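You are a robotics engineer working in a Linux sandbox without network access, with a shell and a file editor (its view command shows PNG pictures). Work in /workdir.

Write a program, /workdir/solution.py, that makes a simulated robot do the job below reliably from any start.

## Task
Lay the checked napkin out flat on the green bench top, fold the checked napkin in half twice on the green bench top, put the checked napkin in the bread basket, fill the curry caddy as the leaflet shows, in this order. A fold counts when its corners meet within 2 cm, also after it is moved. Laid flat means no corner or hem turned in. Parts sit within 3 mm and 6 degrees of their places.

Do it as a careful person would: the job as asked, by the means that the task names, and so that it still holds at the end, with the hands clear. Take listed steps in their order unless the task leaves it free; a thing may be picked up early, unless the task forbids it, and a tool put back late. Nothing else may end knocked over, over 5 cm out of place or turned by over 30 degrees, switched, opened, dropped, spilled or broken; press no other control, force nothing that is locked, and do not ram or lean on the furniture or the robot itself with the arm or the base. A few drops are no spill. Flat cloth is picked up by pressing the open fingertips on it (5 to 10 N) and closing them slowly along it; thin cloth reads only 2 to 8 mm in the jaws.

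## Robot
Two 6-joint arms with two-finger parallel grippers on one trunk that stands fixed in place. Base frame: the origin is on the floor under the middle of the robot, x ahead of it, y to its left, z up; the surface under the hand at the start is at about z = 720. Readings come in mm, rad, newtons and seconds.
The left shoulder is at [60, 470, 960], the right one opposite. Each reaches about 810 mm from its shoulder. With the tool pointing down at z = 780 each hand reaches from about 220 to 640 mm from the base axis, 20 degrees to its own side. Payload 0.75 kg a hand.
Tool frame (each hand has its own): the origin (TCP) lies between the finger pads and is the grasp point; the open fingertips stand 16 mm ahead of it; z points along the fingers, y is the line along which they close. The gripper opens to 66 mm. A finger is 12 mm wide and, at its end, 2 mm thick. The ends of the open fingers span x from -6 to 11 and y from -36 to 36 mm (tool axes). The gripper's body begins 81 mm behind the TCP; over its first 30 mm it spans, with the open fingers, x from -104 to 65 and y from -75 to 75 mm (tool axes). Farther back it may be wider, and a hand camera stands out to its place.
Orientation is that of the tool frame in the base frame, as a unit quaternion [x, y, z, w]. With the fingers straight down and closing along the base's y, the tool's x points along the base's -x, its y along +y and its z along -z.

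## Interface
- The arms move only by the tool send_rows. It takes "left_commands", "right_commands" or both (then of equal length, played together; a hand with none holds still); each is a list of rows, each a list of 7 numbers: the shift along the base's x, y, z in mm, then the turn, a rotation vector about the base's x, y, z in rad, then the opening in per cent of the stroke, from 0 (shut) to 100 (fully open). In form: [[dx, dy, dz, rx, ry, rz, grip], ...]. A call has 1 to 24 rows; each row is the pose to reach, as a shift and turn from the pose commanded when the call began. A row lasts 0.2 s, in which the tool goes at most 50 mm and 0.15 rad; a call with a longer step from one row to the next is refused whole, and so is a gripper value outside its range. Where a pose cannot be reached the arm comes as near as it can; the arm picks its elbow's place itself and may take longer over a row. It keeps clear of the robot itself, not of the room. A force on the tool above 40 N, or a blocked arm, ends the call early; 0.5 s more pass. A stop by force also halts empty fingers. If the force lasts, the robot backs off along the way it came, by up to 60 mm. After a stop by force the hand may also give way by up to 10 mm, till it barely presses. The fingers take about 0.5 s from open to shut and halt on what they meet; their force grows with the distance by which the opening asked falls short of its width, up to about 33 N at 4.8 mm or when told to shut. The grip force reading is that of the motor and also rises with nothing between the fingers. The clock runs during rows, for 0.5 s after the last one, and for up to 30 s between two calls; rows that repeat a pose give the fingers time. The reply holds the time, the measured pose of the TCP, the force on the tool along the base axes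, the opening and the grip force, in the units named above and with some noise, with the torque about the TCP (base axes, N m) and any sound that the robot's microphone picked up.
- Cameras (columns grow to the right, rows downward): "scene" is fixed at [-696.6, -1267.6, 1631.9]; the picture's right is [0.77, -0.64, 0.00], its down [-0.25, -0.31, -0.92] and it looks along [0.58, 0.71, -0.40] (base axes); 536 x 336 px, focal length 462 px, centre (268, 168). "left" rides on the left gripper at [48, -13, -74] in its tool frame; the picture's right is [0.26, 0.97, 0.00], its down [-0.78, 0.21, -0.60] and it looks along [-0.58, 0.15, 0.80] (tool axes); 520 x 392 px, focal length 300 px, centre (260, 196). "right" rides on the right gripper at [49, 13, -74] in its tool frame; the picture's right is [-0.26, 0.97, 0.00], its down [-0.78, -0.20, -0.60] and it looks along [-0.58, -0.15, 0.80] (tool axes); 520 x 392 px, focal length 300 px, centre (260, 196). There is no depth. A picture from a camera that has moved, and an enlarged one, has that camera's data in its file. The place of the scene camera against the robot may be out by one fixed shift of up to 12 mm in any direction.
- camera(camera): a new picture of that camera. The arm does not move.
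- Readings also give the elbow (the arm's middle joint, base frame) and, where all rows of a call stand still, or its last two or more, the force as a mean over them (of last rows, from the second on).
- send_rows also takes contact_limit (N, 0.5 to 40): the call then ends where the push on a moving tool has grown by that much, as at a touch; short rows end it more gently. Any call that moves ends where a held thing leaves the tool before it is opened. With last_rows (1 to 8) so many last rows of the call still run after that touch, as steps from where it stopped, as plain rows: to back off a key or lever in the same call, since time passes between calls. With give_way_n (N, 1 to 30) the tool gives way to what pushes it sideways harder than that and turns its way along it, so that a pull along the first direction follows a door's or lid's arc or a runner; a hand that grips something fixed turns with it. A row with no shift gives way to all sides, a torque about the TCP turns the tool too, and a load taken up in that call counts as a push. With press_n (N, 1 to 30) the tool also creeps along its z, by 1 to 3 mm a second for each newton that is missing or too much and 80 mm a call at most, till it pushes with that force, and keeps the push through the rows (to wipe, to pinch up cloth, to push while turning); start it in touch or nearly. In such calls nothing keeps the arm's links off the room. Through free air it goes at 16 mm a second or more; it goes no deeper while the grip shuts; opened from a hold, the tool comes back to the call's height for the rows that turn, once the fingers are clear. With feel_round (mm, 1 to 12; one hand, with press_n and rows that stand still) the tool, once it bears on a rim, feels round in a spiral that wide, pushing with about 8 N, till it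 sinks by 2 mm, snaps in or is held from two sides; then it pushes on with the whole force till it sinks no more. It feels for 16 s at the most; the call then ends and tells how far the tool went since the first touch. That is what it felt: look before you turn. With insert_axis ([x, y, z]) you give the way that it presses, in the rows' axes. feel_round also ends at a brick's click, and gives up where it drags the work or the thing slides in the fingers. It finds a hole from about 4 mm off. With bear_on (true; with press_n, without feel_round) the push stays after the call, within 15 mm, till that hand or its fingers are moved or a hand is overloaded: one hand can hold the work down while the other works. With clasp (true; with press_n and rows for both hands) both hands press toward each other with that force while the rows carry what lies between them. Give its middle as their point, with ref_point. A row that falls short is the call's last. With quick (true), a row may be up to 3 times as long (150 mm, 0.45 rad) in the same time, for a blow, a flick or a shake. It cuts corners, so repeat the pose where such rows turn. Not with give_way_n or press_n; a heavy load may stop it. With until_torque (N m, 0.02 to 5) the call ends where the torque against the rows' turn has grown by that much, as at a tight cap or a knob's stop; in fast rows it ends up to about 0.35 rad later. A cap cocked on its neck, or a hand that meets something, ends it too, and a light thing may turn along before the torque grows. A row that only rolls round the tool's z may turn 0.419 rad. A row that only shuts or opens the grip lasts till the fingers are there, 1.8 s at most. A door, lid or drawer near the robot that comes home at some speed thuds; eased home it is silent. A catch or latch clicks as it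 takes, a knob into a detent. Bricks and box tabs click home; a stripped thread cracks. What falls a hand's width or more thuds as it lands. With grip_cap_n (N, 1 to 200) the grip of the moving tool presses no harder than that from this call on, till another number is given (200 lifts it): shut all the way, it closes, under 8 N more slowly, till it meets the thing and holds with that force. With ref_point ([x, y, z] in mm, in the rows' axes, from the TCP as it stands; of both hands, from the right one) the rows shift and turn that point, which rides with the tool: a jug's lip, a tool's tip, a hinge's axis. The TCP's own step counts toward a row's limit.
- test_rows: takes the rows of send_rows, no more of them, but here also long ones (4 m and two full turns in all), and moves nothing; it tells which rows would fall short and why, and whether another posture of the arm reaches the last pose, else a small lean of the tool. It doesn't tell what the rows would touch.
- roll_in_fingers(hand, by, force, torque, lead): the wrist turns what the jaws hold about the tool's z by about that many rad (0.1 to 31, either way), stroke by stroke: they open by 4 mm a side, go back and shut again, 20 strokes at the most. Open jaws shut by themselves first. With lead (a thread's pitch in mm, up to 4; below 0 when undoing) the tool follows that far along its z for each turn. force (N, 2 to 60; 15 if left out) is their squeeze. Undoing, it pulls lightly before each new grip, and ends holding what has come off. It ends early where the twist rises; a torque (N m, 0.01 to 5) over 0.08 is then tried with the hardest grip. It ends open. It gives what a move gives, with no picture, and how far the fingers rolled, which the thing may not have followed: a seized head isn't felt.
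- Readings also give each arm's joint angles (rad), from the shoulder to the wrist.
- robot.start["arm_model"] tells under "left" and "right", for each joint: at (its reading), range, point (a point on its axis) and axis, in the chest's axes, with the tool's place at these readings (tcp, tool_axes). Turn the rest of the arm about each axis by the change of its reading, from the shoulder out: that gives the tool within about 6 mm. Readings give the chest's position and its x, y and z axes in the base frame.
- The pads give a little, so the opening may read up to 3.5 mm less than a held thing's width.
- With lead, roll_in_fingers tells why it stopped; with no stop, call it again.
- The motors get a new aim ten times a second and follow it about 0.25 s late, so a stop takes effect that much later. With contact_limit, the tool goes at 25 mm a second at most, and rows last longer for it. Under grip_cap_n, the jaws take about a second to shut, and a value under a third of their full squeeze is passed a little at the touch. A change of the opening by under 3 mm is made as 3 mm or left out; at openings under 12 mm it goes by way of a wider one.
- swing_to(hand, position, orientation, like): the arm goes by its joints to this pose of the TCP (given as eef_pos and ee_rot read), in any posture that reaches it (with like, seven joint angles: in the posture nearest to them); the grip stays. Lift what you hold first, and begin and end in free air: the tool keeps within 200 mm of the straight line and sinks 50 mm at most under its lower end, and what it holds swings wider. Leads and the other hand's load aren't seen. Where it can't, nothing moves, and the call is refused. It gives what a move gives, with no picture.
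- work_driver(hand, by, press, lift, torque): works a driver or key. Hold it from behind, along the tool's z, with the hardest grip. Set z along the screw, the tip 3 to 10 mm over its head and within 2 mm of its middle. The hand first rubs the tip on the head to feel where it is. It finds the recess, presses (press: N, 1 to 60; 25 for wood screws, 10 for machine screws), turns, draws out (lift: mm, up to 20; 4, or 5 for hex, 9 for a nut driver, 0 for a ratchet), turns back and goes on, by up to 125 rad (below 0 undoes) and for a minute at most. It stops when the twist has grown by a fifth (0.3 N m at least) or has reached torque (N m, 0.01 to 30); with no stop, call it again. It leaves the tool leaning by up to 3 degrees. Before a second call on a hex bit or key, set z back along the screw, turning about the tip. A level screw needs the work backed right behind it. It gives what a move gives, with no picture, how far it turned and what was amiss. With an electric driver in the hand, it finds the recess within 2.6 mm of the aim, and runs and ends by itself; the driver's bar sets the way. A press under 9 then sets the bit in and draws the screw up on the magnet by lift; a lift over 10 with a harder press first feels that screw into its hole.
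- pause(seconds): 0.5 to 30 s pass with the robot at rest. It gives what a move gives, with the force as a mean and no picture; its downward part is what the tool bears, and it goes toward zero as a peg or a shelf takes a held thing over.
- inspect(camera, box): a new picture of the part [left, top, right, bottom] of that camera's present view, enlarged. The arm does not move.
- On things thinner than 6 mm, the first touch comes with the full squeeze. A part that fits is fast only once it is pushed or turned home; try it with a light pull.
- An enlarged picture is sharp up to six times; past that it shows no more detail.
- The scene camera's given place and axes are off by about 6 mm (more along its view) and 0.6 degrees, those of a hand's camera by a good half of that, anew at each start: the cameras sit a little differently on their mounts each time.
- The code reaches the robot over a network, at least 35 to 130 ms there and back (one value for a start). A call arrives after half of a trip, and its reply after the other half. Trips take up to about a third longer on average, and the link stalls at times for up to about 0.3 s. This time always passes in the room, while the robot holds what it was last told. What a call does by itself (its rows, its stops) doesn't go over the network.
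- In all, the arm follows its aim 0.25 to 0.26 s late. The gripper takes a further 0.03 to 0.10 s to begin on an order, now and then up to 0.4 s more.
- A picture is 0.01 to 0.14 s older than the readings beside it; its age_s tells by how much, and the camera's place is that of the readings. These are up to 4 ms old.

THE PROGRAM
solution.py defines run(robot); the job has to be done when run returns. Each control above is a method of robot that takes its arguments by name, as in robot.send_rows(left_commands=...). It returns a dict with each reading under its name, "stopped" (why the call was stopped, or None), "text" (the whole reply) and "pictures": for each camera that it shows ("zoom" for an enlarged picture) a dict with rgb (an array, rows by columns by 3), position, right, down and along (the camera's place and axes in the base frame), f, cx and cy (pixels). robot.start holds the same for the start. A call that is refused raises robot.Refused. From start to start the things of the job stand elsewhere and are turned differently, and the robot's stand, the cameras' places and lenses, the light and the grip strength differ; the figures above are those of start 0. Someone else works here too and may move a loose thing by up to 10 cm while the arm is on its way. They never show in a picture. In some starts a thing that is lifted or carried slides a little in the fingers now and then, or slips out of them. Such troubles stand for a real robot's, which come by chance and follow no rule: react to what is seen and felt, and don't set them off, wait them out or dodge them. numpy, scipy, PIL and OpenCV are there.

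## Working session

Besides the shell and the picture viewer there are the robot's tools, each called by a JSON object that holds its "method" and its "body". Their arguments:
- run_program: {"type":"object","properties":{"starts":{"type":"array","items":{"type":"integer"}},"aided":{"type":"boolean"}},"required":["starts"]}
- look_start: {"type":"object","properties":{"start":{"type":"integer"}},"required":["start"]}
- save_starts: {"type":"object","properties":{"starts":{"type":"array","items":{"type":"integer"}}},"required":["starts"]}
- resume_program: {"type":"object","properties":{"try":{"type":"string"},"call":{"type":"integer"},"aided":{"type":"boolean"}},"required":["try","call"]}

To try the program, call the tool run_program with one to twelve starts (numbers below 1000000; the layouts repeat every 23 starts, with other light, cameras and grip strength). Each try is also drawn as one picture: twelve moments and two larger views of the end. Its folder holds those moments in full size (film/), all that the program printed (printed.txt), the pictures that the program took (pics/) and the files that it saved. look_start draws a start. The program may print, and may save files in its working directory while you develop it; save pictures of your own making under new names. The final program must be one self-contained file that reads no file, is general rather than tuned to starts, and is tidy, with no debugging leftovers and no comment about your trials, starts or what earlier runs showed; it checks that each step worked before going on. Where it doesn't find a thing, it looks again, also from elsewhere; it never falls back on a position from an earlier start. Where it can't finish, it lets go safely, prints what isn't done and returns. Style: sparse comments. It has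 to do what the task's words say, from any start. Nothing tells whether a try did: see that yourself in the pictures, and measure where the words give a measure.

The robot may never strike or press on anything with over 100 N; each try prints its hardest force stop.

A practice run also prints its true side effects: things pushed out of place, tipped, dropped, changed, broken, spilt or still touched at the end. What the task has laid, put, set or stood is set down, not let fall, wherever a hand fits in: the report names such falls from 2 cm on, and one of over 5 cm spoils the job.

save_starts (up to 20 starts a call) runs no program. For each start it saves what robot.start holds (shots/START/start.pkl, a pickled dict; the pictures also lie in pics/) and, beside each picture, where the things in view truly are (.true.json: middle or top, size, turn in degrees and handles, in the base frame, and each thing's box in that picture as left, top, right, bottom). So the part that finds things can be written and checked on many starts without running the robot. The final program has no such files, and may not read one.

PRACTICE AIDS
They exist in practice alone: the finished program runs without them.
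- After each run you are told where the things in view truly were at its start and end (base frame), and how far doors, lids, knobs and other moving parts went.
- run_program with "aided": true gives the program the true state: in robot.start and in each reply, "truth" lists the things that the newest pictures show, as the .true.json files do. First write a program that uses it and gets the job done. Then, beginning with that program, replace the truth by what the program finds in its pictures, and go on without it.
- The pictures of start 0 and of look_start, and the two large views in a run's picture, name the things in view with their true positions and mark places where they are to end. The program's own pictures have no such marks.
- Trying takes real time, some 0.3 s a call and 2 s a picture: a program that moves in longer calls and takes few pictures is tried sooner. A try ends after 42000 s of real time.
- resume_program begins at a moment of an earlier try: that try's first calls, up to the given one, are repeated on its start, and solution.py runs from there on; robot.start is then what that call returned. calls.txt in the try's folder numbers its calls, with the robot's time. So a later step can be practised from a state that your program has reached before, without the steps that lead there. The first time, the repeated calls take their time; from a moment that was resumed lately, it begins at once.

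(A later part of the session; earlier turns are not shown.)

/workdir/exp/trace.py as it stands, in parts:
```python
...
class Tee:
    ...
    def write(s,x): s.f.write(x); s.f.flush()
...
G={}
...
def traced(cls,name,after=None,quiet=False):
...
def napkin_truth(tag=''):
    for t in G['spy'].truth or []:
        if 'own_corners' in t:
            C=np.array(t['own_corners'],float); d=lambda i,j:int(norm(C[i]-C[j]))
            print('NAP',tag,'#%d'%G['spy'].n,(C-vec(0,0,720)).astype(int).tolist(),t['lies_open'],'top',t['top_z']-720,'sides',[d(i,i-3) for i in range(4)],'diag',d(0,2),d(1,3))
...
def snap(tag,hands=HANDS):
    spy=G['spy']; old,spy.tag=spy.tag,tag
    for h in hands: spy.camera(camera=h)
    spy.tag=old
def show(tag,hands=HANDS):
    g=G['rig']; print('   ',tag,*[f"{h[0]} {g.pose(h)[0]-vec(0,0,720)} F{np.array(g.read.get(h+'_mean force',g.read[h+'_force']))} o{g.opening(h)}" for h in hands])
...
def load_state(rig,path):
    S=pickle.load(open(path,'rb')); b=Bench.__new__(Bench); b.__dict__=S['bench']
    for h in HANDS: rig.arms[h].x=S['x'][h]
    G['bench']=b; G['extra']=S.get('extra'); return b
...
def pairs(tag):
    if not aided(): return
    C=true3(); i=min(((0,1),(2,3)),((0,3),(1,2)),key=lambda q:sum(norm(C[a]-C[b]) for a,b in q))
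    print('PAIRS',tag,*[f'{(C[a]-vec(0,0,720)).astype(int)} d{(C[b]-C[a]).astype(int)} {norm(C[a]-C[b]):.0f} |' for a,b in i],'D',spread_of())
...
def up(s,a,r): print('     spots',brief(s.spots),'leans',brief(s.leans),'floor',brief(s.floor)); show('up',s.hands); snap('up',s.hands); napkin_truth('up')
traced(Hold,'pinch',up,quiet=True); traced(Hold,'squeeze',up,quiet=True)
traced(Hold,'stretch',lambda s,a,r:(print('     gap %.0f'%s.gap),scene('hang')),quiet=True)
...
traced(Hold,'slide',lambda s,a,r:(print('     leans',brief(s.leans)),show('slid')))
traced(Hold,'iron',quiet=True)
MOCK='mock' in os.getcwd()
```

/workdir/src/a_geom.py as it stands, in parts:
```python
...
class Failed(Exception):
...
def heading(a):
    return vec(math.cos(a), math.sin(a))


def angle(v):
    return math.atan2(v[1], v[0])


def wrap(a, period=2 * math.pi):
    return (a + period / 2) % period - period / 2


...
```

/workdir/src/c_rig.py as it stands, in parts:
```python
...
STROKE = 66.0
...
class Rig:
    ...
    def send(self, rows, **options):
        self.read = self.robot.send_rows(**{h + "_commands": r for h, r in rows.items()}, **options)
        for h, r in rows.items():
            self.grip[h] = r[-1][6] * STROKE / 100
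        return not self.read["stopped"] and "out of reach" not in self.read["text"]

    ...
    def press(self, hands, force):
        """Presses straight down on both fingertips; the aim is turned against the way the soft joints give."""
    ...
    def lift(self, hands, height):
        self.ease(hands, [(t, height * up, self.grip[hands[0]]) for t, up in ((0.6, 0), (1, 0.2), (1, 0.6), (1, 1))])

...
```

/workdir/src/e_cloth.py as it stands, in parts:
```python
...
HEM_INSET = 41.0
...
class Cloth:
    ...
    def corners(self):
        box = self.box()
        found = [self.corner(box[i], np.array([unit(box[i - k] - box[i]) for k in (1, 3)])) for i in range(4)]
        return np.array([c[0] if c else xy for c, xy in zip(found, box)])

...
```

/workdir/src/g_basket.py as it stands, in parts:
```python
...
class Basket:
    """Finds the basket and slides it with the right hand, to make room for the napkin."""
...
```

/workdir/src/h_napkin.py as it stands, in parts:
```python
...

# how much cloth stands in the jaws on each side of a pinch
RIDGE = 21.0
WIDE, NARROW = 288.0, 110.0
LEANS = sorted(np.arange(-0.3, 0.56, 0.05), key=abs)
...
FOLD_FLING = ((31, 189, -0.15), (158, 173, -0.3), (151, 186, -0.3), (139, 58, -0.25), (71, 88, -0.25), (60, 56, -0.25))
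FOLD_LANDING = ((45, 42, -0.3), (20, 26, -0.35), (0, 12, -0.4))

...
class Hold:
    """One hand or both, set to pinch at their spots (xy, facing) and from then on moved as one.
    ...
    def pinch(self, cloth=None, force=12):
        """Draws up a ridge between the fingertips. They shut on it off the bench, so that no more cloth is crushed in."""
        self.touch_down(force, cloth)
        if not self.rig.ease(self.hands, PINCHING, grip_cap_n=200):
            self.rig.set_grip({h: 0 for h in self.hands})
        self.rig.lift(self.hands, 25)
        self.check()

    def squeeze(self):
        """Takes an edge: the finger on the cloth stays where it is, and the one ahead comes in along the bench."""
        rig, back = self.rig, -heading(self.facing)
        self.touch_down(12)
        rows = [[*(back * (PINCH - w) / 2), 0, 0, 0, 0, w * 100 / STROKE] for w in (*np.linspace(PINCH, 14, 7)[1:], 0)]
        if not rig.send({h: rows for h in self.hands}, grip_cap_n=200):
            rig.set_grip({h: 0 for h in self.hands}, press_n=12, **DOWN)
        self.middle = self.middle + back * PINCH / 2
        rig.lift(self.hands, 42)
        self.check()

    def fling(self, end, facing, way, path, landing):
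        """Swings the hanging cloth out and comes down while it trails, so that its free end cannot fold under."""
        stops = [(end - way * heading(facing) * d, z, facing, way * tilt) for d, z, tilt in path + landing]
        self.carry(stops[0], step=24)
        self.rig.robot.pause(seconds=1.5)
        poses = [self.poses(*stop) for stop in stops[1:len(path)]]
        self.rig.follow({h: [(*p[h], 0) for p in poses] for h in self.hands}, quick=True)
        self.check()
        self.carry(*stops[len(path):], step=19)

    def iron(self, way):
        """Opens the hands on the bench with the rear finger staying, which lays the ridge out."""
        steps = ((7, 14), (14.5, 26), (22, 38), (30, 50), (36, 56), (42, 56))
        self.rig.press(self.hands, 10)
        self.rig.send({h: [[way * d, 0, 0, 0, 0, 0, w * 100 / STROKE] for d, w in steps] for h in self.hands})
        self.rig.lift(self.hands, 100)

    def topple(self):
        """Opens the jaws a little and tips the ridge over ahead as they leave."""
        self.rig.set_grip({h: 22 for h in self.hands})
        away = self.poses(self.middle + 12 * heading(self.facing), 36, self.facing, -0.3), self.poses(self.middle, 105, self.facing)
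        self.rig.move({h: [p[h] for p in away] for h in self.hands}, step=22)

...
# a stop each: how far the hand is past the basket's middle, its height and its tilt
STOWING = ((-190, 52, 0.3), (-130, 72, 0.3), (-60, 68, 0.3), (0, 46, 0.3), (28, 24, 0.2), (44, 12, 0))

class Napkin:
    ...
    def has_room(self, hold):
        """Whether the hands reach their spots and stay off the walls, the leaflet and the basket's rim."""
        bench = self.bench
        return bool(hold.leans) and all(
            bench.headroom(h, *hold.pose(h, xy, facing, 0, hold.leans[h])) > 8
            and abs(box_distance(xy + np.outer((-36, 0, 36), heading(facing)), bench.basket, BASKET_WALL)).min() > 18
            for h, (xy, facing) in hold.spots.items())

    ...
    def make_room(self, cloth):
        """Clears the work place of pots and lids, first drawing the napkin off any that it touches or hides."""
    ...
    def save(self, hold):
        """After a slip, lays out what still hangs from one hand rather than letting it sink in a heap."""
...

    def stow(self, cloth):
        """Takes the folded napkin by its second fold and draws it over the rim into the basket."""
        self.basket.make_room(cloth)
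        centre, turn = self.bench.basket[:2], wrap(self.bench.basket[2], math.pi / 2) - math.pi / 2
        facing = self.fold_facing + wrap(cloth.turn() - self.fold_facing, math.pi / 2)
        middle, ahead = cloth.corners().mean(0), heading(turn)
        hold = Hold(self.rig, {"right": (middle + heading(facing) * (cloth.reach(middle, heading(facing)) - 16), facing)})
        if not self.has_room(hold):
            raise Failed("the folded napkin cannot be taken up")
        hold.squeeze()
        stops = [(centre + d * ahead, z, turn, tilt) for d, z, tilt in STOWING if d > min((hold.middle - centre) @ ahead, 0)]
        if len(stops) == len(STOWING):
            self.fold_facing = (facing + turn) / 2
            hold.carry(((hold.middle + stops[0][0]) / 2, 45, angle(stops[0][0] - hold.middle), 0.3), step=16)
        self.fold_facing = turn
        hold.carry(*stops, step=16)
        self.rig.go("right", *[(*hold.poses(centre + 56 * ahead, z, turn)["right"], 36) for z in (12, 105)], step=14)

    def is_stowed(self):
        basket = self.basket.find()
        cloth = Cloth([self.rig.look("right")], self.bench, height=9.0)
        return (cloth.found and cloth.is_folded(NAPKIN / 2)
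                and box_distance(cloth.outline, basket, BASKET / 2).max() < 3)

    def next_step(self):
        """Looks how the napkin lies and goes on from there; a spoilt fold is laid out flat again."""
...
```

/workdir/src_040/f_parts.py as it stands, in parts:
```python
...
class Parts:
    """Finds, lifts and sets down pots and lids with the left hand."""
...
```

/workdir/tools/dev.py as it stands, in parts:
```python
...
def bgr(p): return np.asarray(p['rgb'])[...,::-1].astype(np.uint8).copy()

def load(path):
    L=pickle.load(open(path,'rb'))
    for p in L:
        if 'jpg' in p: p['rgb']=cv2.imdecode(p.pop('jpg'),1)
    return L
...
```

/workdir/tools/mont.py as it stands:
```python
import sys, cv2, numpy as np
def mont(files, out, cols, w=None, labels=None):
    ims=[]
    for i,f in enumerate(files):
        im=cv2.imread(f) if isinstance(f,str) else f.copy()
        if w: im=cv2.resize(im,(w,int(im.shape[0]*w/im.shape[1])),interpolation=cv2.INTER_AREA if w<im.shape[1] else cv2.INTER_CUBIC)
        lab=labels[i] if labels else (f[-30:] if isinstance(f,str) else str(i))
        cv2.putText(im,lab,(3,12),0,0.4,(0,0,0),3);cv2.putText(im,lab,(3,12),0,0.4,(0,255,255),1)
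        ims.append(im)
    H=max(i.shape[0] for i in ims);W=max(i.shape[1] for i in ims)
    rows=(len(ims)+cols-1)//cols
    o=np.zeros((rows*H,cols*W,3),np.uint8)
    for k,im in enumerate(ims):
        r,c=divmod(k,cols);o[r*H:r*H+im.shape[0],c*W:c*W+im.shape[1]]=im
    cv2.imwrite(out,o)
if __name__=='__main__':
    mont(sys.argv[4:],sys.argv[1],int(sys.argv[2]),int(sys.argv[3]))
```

View /workdir/view/a.png

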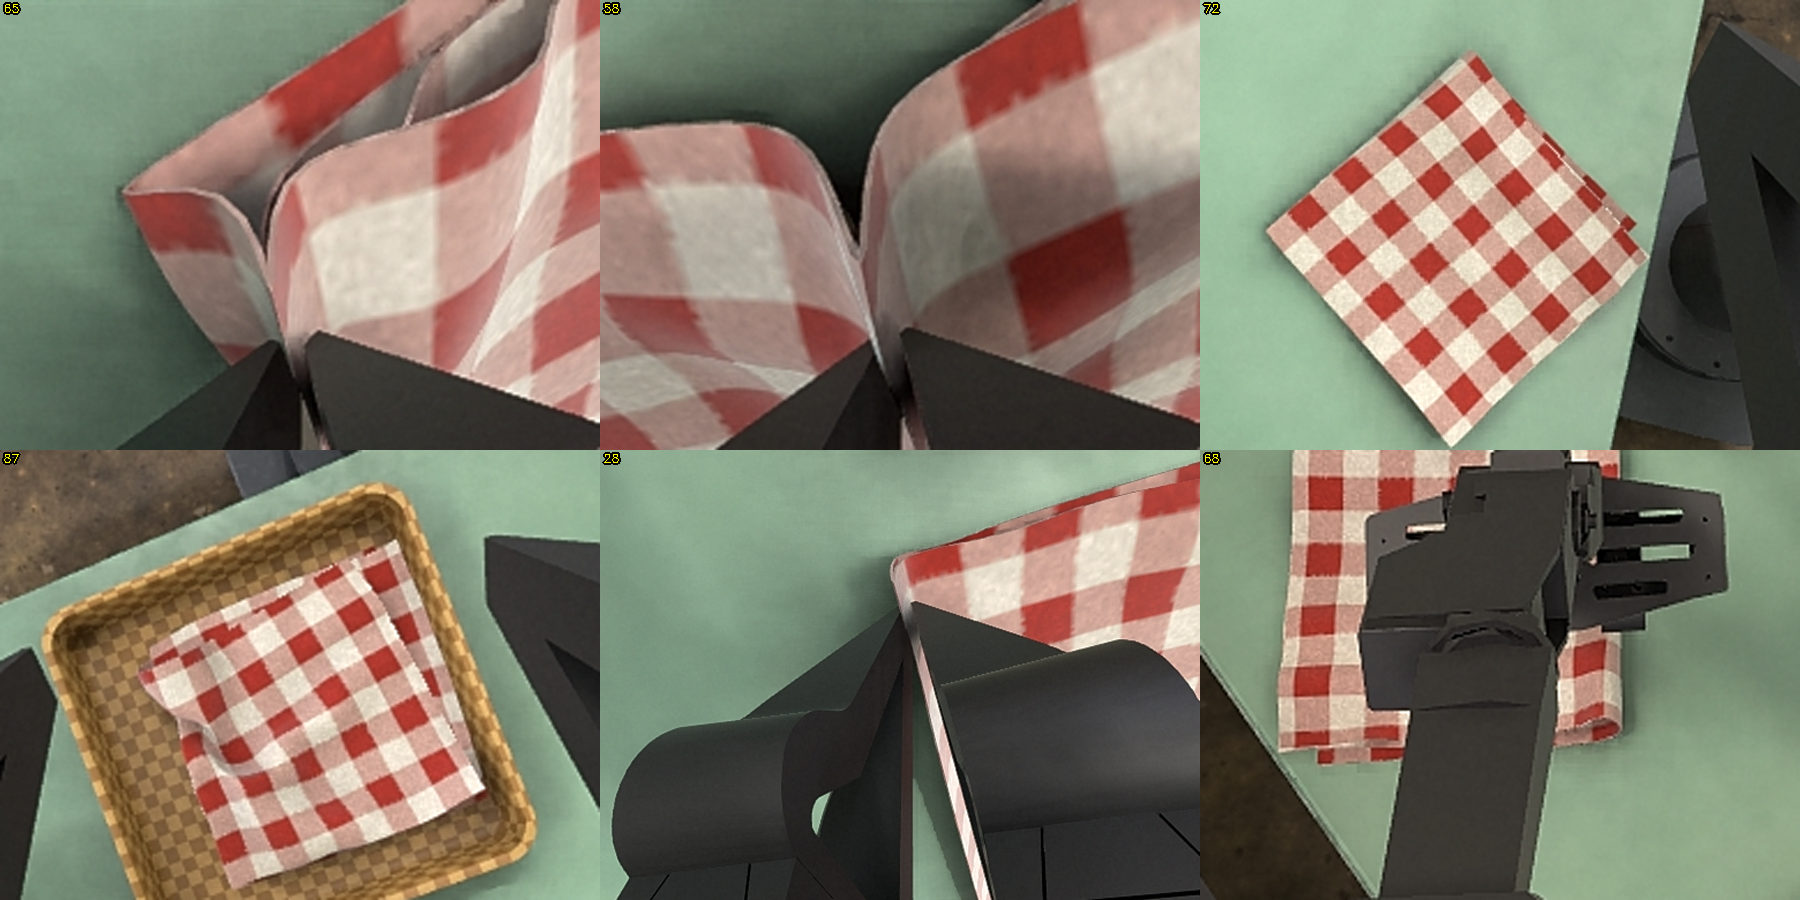

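```bash
cd /workdir; python3 - <<'E'
p='/workdir/src/h_napkin.py'; s=open(p).read()
s=s.replace('FOLD_LANDING = ((45, 42, -0.3), (20, 26, -0.35), (0, 12, -0.4))','''# lifted again till only the hems touch, the layers even out
FOLD_LANDING = ((120, 126, -0.25), (120, 127, -0.25), (88, 92, -0.25), (52, 55, -0.3), (22, 27, -0.35), (0, 12, -0.4))''')
a=s.index('    def squeeze(self):'); b=s.index('    def fling(self')
s=s[:a]+s[b:]
a=s.index('    def iron(self, way):'); b=s.index('    def topple(self)')
s=s[:a]+'''    def iron(self, way):
        """Opens the hands on the cloth, which lays the ridge out; with `way` the finger behind stays where it is."""
        steps = ((7, 14), (14.5, 26), (22, 38), (30, 50), (36, 56), (42, 56))
        self.rig.press(self.hands, 10)
        self.rig.send({h: [[way * d, 0, 0, 0, 0, 0, w * 100 / STROKE] for d, w in steps] for h in self.hands})
        self.rig.lift(self.hands, 100)

'''+s[b:]
s=s.replace("STOWING = ((-190, 52, 0.3), (-130, 72, 0.3), (-60, 68, 0.3), (0, 46, 0.3), (28, 24, 0.2), (44, 12, 0))",
 "STOWING = ((-190, 52, 0.45), (-135, 68, 0.45), (-70, 66, 0.45), (-10, 50, 0.5), (30, 34, 0.55), (20, 16, 0.5), (38, 12, 0))")
a=s.index('    def stow(self, cloth):'); b=s.index('    def is_stowed(self)')
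s=s[:a]+'''    def stow(self, cloth):
        """Pinches the folded napkin near its second fold and draws it over the rim into the basket."""
        self.basket.make_room(cloth)
        centre, turn = self.bench.basket[:2], wrap(self.bench.basket[2], math.pi / 2) - math.pi / 2
        facing = self.fold_facing + wrap(cloth.turn() - self.fold_facing, math.pi / 2)
        ahead = heading(turn)
        hold = Hold(self.rig, {"right": (cloth.corners().mean(0) + HEM_INSET * heading(facing), facing)})
        if not self.has_room(hold):
            raise Failed("the folded napkin cannot be taken up")
        hold.pinch(cloth, 14)
        stops = [(centre + d * ahead, z, turn, tilt) for d, z, tilt in STOWING if d > min((hold.middle - centre) @ ahead, 0)]
        if len(stops) == len(STOWING):
            self.fold_facing = (facing + turn) / 2
            hold.carry(((hold.middle + stops[0][0]) / 2, 42, angle(stops[0][0] - hold.middle), 0.4), step=16)
        self.fold_facing = turn
        hold.carry(*stops, step=16)
        hold.iron(0)

'''+s[b:]
s=s.replace("# how much cloth stands in the jaws on each side of a pinch\nRIDGE = 21.0\n","")
open(p,'w').write(s)
p='/workdir/exp/trace.py'; s=open(p).read()
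s=s.replace("; traced(Hold,'squeeze',up,quiet=True)","")
s=s.replace("traced(Hold,'iron',quiet=True)","""traced(Hold,'iron',quiet=True)
_iron=Hold.iron
def iron(s,way):
    if way==0: show('inside',s.hands); snap('inside',s.hands); pairs('inside')
    _iron(s,way)
Hold.iron=iron""")
open(p,'w').write(s)
p='/workdir/tools/mock.py'; s=open(p).read()
open(p,'w').write(s)
E
cat > exp/t16.py <<'E'
_carry=Hold.carry
def carry(s,*stops,**k):
    if len(stops)==len(FOLD_LANDING) and k.get('step')==19:
        snap('flung',['right']); pairs('flung'); _carry(s,*stops[:2],**k); show('relift'); snap('relift',['right']); pairs('relift'); stops=stops[2:]
    if len(stops)==len(STOWING):
        snap('mid',['right']); pairs('mid'); _carry(s,*stops[:3],**k); snap('rim',['right']); pairs('rim'); stops=stops[3:]
    _carry(s,*stops,**k)
Hold.carry=carry
def body(rig):
    spy=G['spy']
    bench=load_state(rig,'/workdir/runs/041_start8/state.pkl')
    parts=Parts(rig,bench); basket=Basket(rig,bench); nap=Napkin(rig,bench,parts,basket); nap.laid_toward=1; nap.steps_done=2
    for k in range(2):
        print('STEP',k,spy.n)
        try: nap.next_step()
        except Slipped as e: print('SLIPPED'); nap.save(*e.args)
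        if nap.steps_done in (0,4): break
    napkin_truth('end'); pairs('end')
E
./build.sh t16; HALF=1 python3 tools/mock.py 8; cut -c1-200 /tmp/mock_start8/log.txt | grep -v "^NAP\|^PAIRS\|  M " | head -80; tail -5 runs/041_start8/calls.txt; sed -n 166,170p runs/041_start8/calls.txt
```

```text
1916 solution.py
STEP 0 0
 look #0-3 t=2 () -> Cloth(0.49)
     seen [[243, 168], [387, -131], [537, -58], [393, 241]] box [167. 332.] lengths [166.9 166.9 331.8 332. ] bite 26.3 D [118, 149, 211, 213, 214, 268]
   weave_shift #6-6 t=5 (_ [439.6  78.9] -1.12) -> [-13.5  -9.4]
   weave_shift #7-7 t=5 (_ [340.5  31. ] -1.12) -> [-16.5  -4.1]
    touch l [415.8  77.3   5.1] F[0 0 0] o60.0 r [323.    8.9   0.6] F[0 0 0] o60.0
     spots {left:([439.6  78.9] -1.12) right:([340.5  31. ] -1.12)} leans {left:0.35 right:0.30} floor {left:0.69 right:-3.52}
    up l [424.3  68.   63.8] F[0 0 0] o2.0 r [330.8  23.9  61.5] F[0 0 0] o2.0
    relift l [347.5 145.5 135.4] F[0 0 0] o2.0 r [286.8  62.5 135.1] F[0 0 0] o2.0
    landed l [454.3  81.9  14.7] F[0 0 0] o2.0 r [392.5 -13.9   3.6] F[0 0 0] o2.0
 second_fold #3-27 t=26 (Cloth(0.49)) -> None
STEP 1 27
 look #27-31 t=29 () -> Cloth(0.25)
     seen [[254, 46], [392, -46], [485, 92], [347, 185]] box [166.7 166.7] lengths [166.2 166.2 166.7 166.7] bite 3.6 D [165, 165, 165, 165, 233, 233]
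  find #31-33 t=31 () -> [ 388.6 -247.6    0. ]
   find #39-42 t=40 () -> [ 389.3 -243.6    0. ]
   find #48-51 t=49 () -> [ 389.4 -243.3    0. ]
   find #57-60 t=59 () -> [ 389.3 -243.4    0. ]
   find #66-69 t=68 () -> [ 389.3 -243.4    0. ]
  slide #33-69 t=68 ([ 388.6 -309.9   -0. ] Cloth(0.25)) -> EXC
MOCK ignores the basket could not be slid to its place
   weave_shift #72-72 t=72 (_ [403.8  46.6] -0.59) -> [-12.8  -5.9]
    touch r [383.9  24.6  -1.2] F[0 0 0] o60.0
     spots {right:([403.8  46.6] -0.59)} leans {right:0.20} floor {right:-4.62}
    up r [393.7  39.2  64.1] F[0 0 0] o2.0
    inside r [ 386.9 -347.2    8.4] F[0 0 0] o2.0
    touch r [ 380.  -350.3   -0. ] F[0 0 0] o2.0
 stow #31-87 t=92 (Cloth(0.25)) -> None
  find #87-89 t=94 () -> [ 388.4 -247.7    0. ]
 is_stowed #87-90 t=94 () -> True
END t=94 real 4
210 284.1 s send_rows
211 286.0 s send_rows
212 286.3 s camera
213 286.5 s camera
214 286.8 s inspect
166 219.3 s send_rows
167 222.0 s send_rows
168 223.4 s send_rows
169 224.5 s send_rows
170 227.1 s send_rowsmock time 93.80000000000003
```

{"method": "resume_program", "body": {"try": "041_start8", "call": 168, "aided": true}}

```text
start 8: the program ran to its end; ended at 302 s after 57 calls; force stops 0; side effects: none; picture: runs/042_start8/film.png
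truly, at the start (base frame, mm): checked napkin middle [462.0, 57.0, 739.0], its own corners [[354.0, 78.0, 721.0], [396.0, -33.0, 725.0], [544.0, -14.0, 721.0], [531.0, 199.0, 721.0]], 28% lying open; green bench top top [590.0, 63.0, 720.0], turned -90.0 degrees; roti basket top [385.0, -232.0, 724.0], turned -89.0 degrees; curry caddy middle [571.0, 323.0, 732.0], turned 23.0 degrees; yellow dhal pot middle [394.0, 492.0, 741.0], turned 61.0 degrees; red curry pot middle [409.0, 266.0, 741.0], turned -93.0 degrees; red pot lid middle [306.0, 451.0, 732.0], turned 118.0 degrees; green chutney pot middle [590.0, 476.0, 741.0], turned -163.0 degrees; green pot lid middle [320.0, 309.0, 732.0], turned 76.0 degrees; bread basket middle [385.0, -232.0, 737.0], turned -89.0 degrees
truly, at the end (base frame, mm): checked napkin middle [387.0, -280.0, 732.0], its own corners [[298.0, -202.0, 731.0], [312.0, -197.0, 756.0], [311.0, -220.0, 727.0], [304.0, -239.0, 727.0]], 23% lying open; green bench top top [590.0, 63.0, 720.0], turned -90.0 degrees; roti basket top [385.0, -306.0, 724.0], turned -91.0 degrees; curry caddy middle [571.0, 323.0, 732.0], turned 23.0 degrees; yellow dhal pot middle [394.0, 492.0, 741.0], turned 61.0 degrees; yellow pot lid middle [477.0, 385.0, 732.0], turned -75.0 degrees; red curry pot middle [404.0, 343.0, 741.0], turned -83.0 degrees; red pot lid middle [306.0, 451.0, 732.0], turned 118.0 degrees; green chutney pot middle [590.0, 476.0, 741.0], turned -163.0 degrees; green pot lid middle [320.0, 309.0, 732.0], turned 76.0 degrees; bread basket middle [385.0, -306.0, 737.0], turned -91.0 degrees
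```

```bash
cd /workdir; cut -c1-250 runs/042_start8/log.txt; python3 - <<'E'
import sys; sys.path.insert(0,'/workdir/tools')
from dev import *
L=[p for p in load('/workdir/runs/042_start8/log.pkl') if p['cam']=='right' and p['tag'] in('flung','relift','landed','up','mid','rim','inside','is_stowed')][1:]
mont([np.clip(bgr(p)*1.3,0,255).astype(np.uint8) for p in L],'/workdir/view/a.png',4,480,[f"{p['n']} {p['tag']}" for p in L])
E
```

```text
STEP 0 0
 look #0-5 t=228 () -> Cloth(0.52)
NAP look #5 [[378, -137, 3], [386, -137, 1], [251, 169, 1], [249, 171, 2]] 0.51 top 15.0 sides [8, 334, 3, 333] diag 331 337
     seen [[249, 174], [384, -142], [542, -79], [407, 239]] box [171.3 347.4] lengths [170.3 170.9 343.7 344.9] bite 7.8 D [3, 8, 331, 333, 334, 337]
   weave_shift #8-8 t=232 (_ [446.1  69.4] -1.17) -> [ 0.1 -0.4]
   weave_shift #9-9 t=232 (_ [344.9  26.3] -1.17) -> [-2.6 -1.4]
    touch l [445.   67.5   3.8] F[ 3.1 -1.8 11.2] o59.6 r [342.8  25.3   5.7] F[ 1.1  3.5 11.9] o59.9
     M [0.25, 0.1, 0.0] [0.16, -0.01, 0.03]
     spots {left:([446.1  69.4] -1.17) right:([344.9  26.3] -1.17)} leans {left:0.25 right:0.40} floor {left:0.02 right:0.94}
    up l [441.8  70.4  30.1] F[ 1.5 -2.2 -3. ] o2.5 r [343.3  23.7  35. ] F[ 1.1  4.4 -2.4] o2.1
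NAP up #16 [[370, -117, 2], [376, -116, 1], [252, 144, 1], [253, 147, 2]] 0.45 top 46.0 sides [6, 288, 3, 288] diag 286 290
PAIRS flung [249  29   1] d[-12  26  -1] 29 | [229  44   0] d[ 1 -1  1] 2 | D [1, 13, 13, 23, 25, 28]
    relift l [353.1 143.1 130.9] F[ 2.5 -3.8 -1.7] o2.5 r [284.3  56.3 120.2] F[ 0.5  0.1 -1.8] o2.1
PAIRS relift [260  33   1] d[-15  25   0] 29 | [240  47   1] d[ 2 -1  1] 2 | D [2, 12, 12, 22, 24, 29]
    landed l [450.5  83.9  12.8] F[ 4.9 -4.  -0.1] o2.8 r [388.4  -9.3  23.4] F[-3.4 -1.8  2.1] o2.1
NAP landed #26 [[257, 35, 2], [249, 62, 1], [242, 54, 1], [244, 55, 2]] 0.25 top 34.0 sides [28, 10, 2, 23] diag 24 8
PAIRS landed [257  35   2] d[-8 27 -1] 28 | [242  54   1] d[2 1 1] 2 | D [2, 8, 10, 23, 24, 28]
NAP toppled #30 [[257, 35, 2], [249, 62, 1], [242, 55, 1], [244, 56, 2]] 0.27 top 30.0 sides [28, 9, 2, 24] diag 25 7
PAIRS toppled [257  35   2] d[-8 27 -1] 28 | [242  55   1] d[2 1 1] 2 | D [2, 7, 9, 24, 25, 28]
 second_fold #5-30 t=260 (Cloth(0.52)) -> None
STEP 1 30
 look #30-34 t=264 () -> Cloth(0.27)
NAP look #34 [[257, 35, 2], [249, 62, 1], [242, 55, 1], [244, 56, 2]] 0.27 top 30.0 sides [28, 9, 2, 24] diag 25 7
     seen [[239, 49], [387, -45], [482, 102], [335, 197]] box [175.5 176.5] lengths [175.1 175.4 175.6 176.4] bite 14.1 D [2, 7, 9, 24, 25, 28]
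  find #34-36 t=266 () -> [ 391.3 -305.9   -0. ]
   weave_shift #39-39 t=270 (_ [395.2  53.3] -0.58) -> [0.6 0. ]
    touch r [395.2  54.2   4.1] F[ 2.9  3.7 11.9] o59.6
     M [0.07, -0.05, -0.01]
     spots {right:([395.2  53.3] -0.58)} leans {right:0.20} floor {right:0.69}
    up r [393.6  50.1  30.3] F[ 0.3  0.1 -2.4] o7.7
NAP up #45 [[265, 20, 1], [256, 48, 1], [249, 40, 1], [261, 39, 3]] 0.23 top 48.0 sides [29, 10, 12, 19] diag 25 10
PAIRS mid [267  45   1] d[10 28  2] 30 | [289  55   3] d[ 11 -24   1] 26 | D [21, 24, 26, 29, 35, 47]
PAIRS rim [ 300 -111    1] d[19 23  1] 30 | [ 312 -137    3] d[ -2 -23   7] 24 | D [24, 28, 29, 49, 50, 73]
    inside r [ 390.8 -340.8   19.7] F[ 2.   1.8 -1.3] o2.1
PAIRS inside [ 299 -201   13] d[12  3 22] 25 | [ 307 -229    7] d[ -3 -25   1] 25 | D [25, 25, 29, 41, 53, 62]
    touch r [ 386.7 -340.9   10. ] F[0.4 1.4 4.2] o2.2
     M [-0.01, -0.01, -0.02]
 stow #34-54 t=300 (Cloth(0.27)) -> None
  find #54-56 t=301 () -> [ 391.2 -306.    -0. ]
 is_stowed #54-57 t=301 () -> False
NAP end #57 [[298, -202, 11], [312, -197, 36], [311, -220, 7], [304, -239, 7]] 0.23 top 49.0 sides [29, 37, 20, 37] diag 22 51
PAIRS end [ 298 -202   11] d[14  5 25] 29 | [ 311 -220    7] d[ -7 -19   0] 20 | D [20, 22, 29, 37, 37, 51]
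END t=301 real 1029
```

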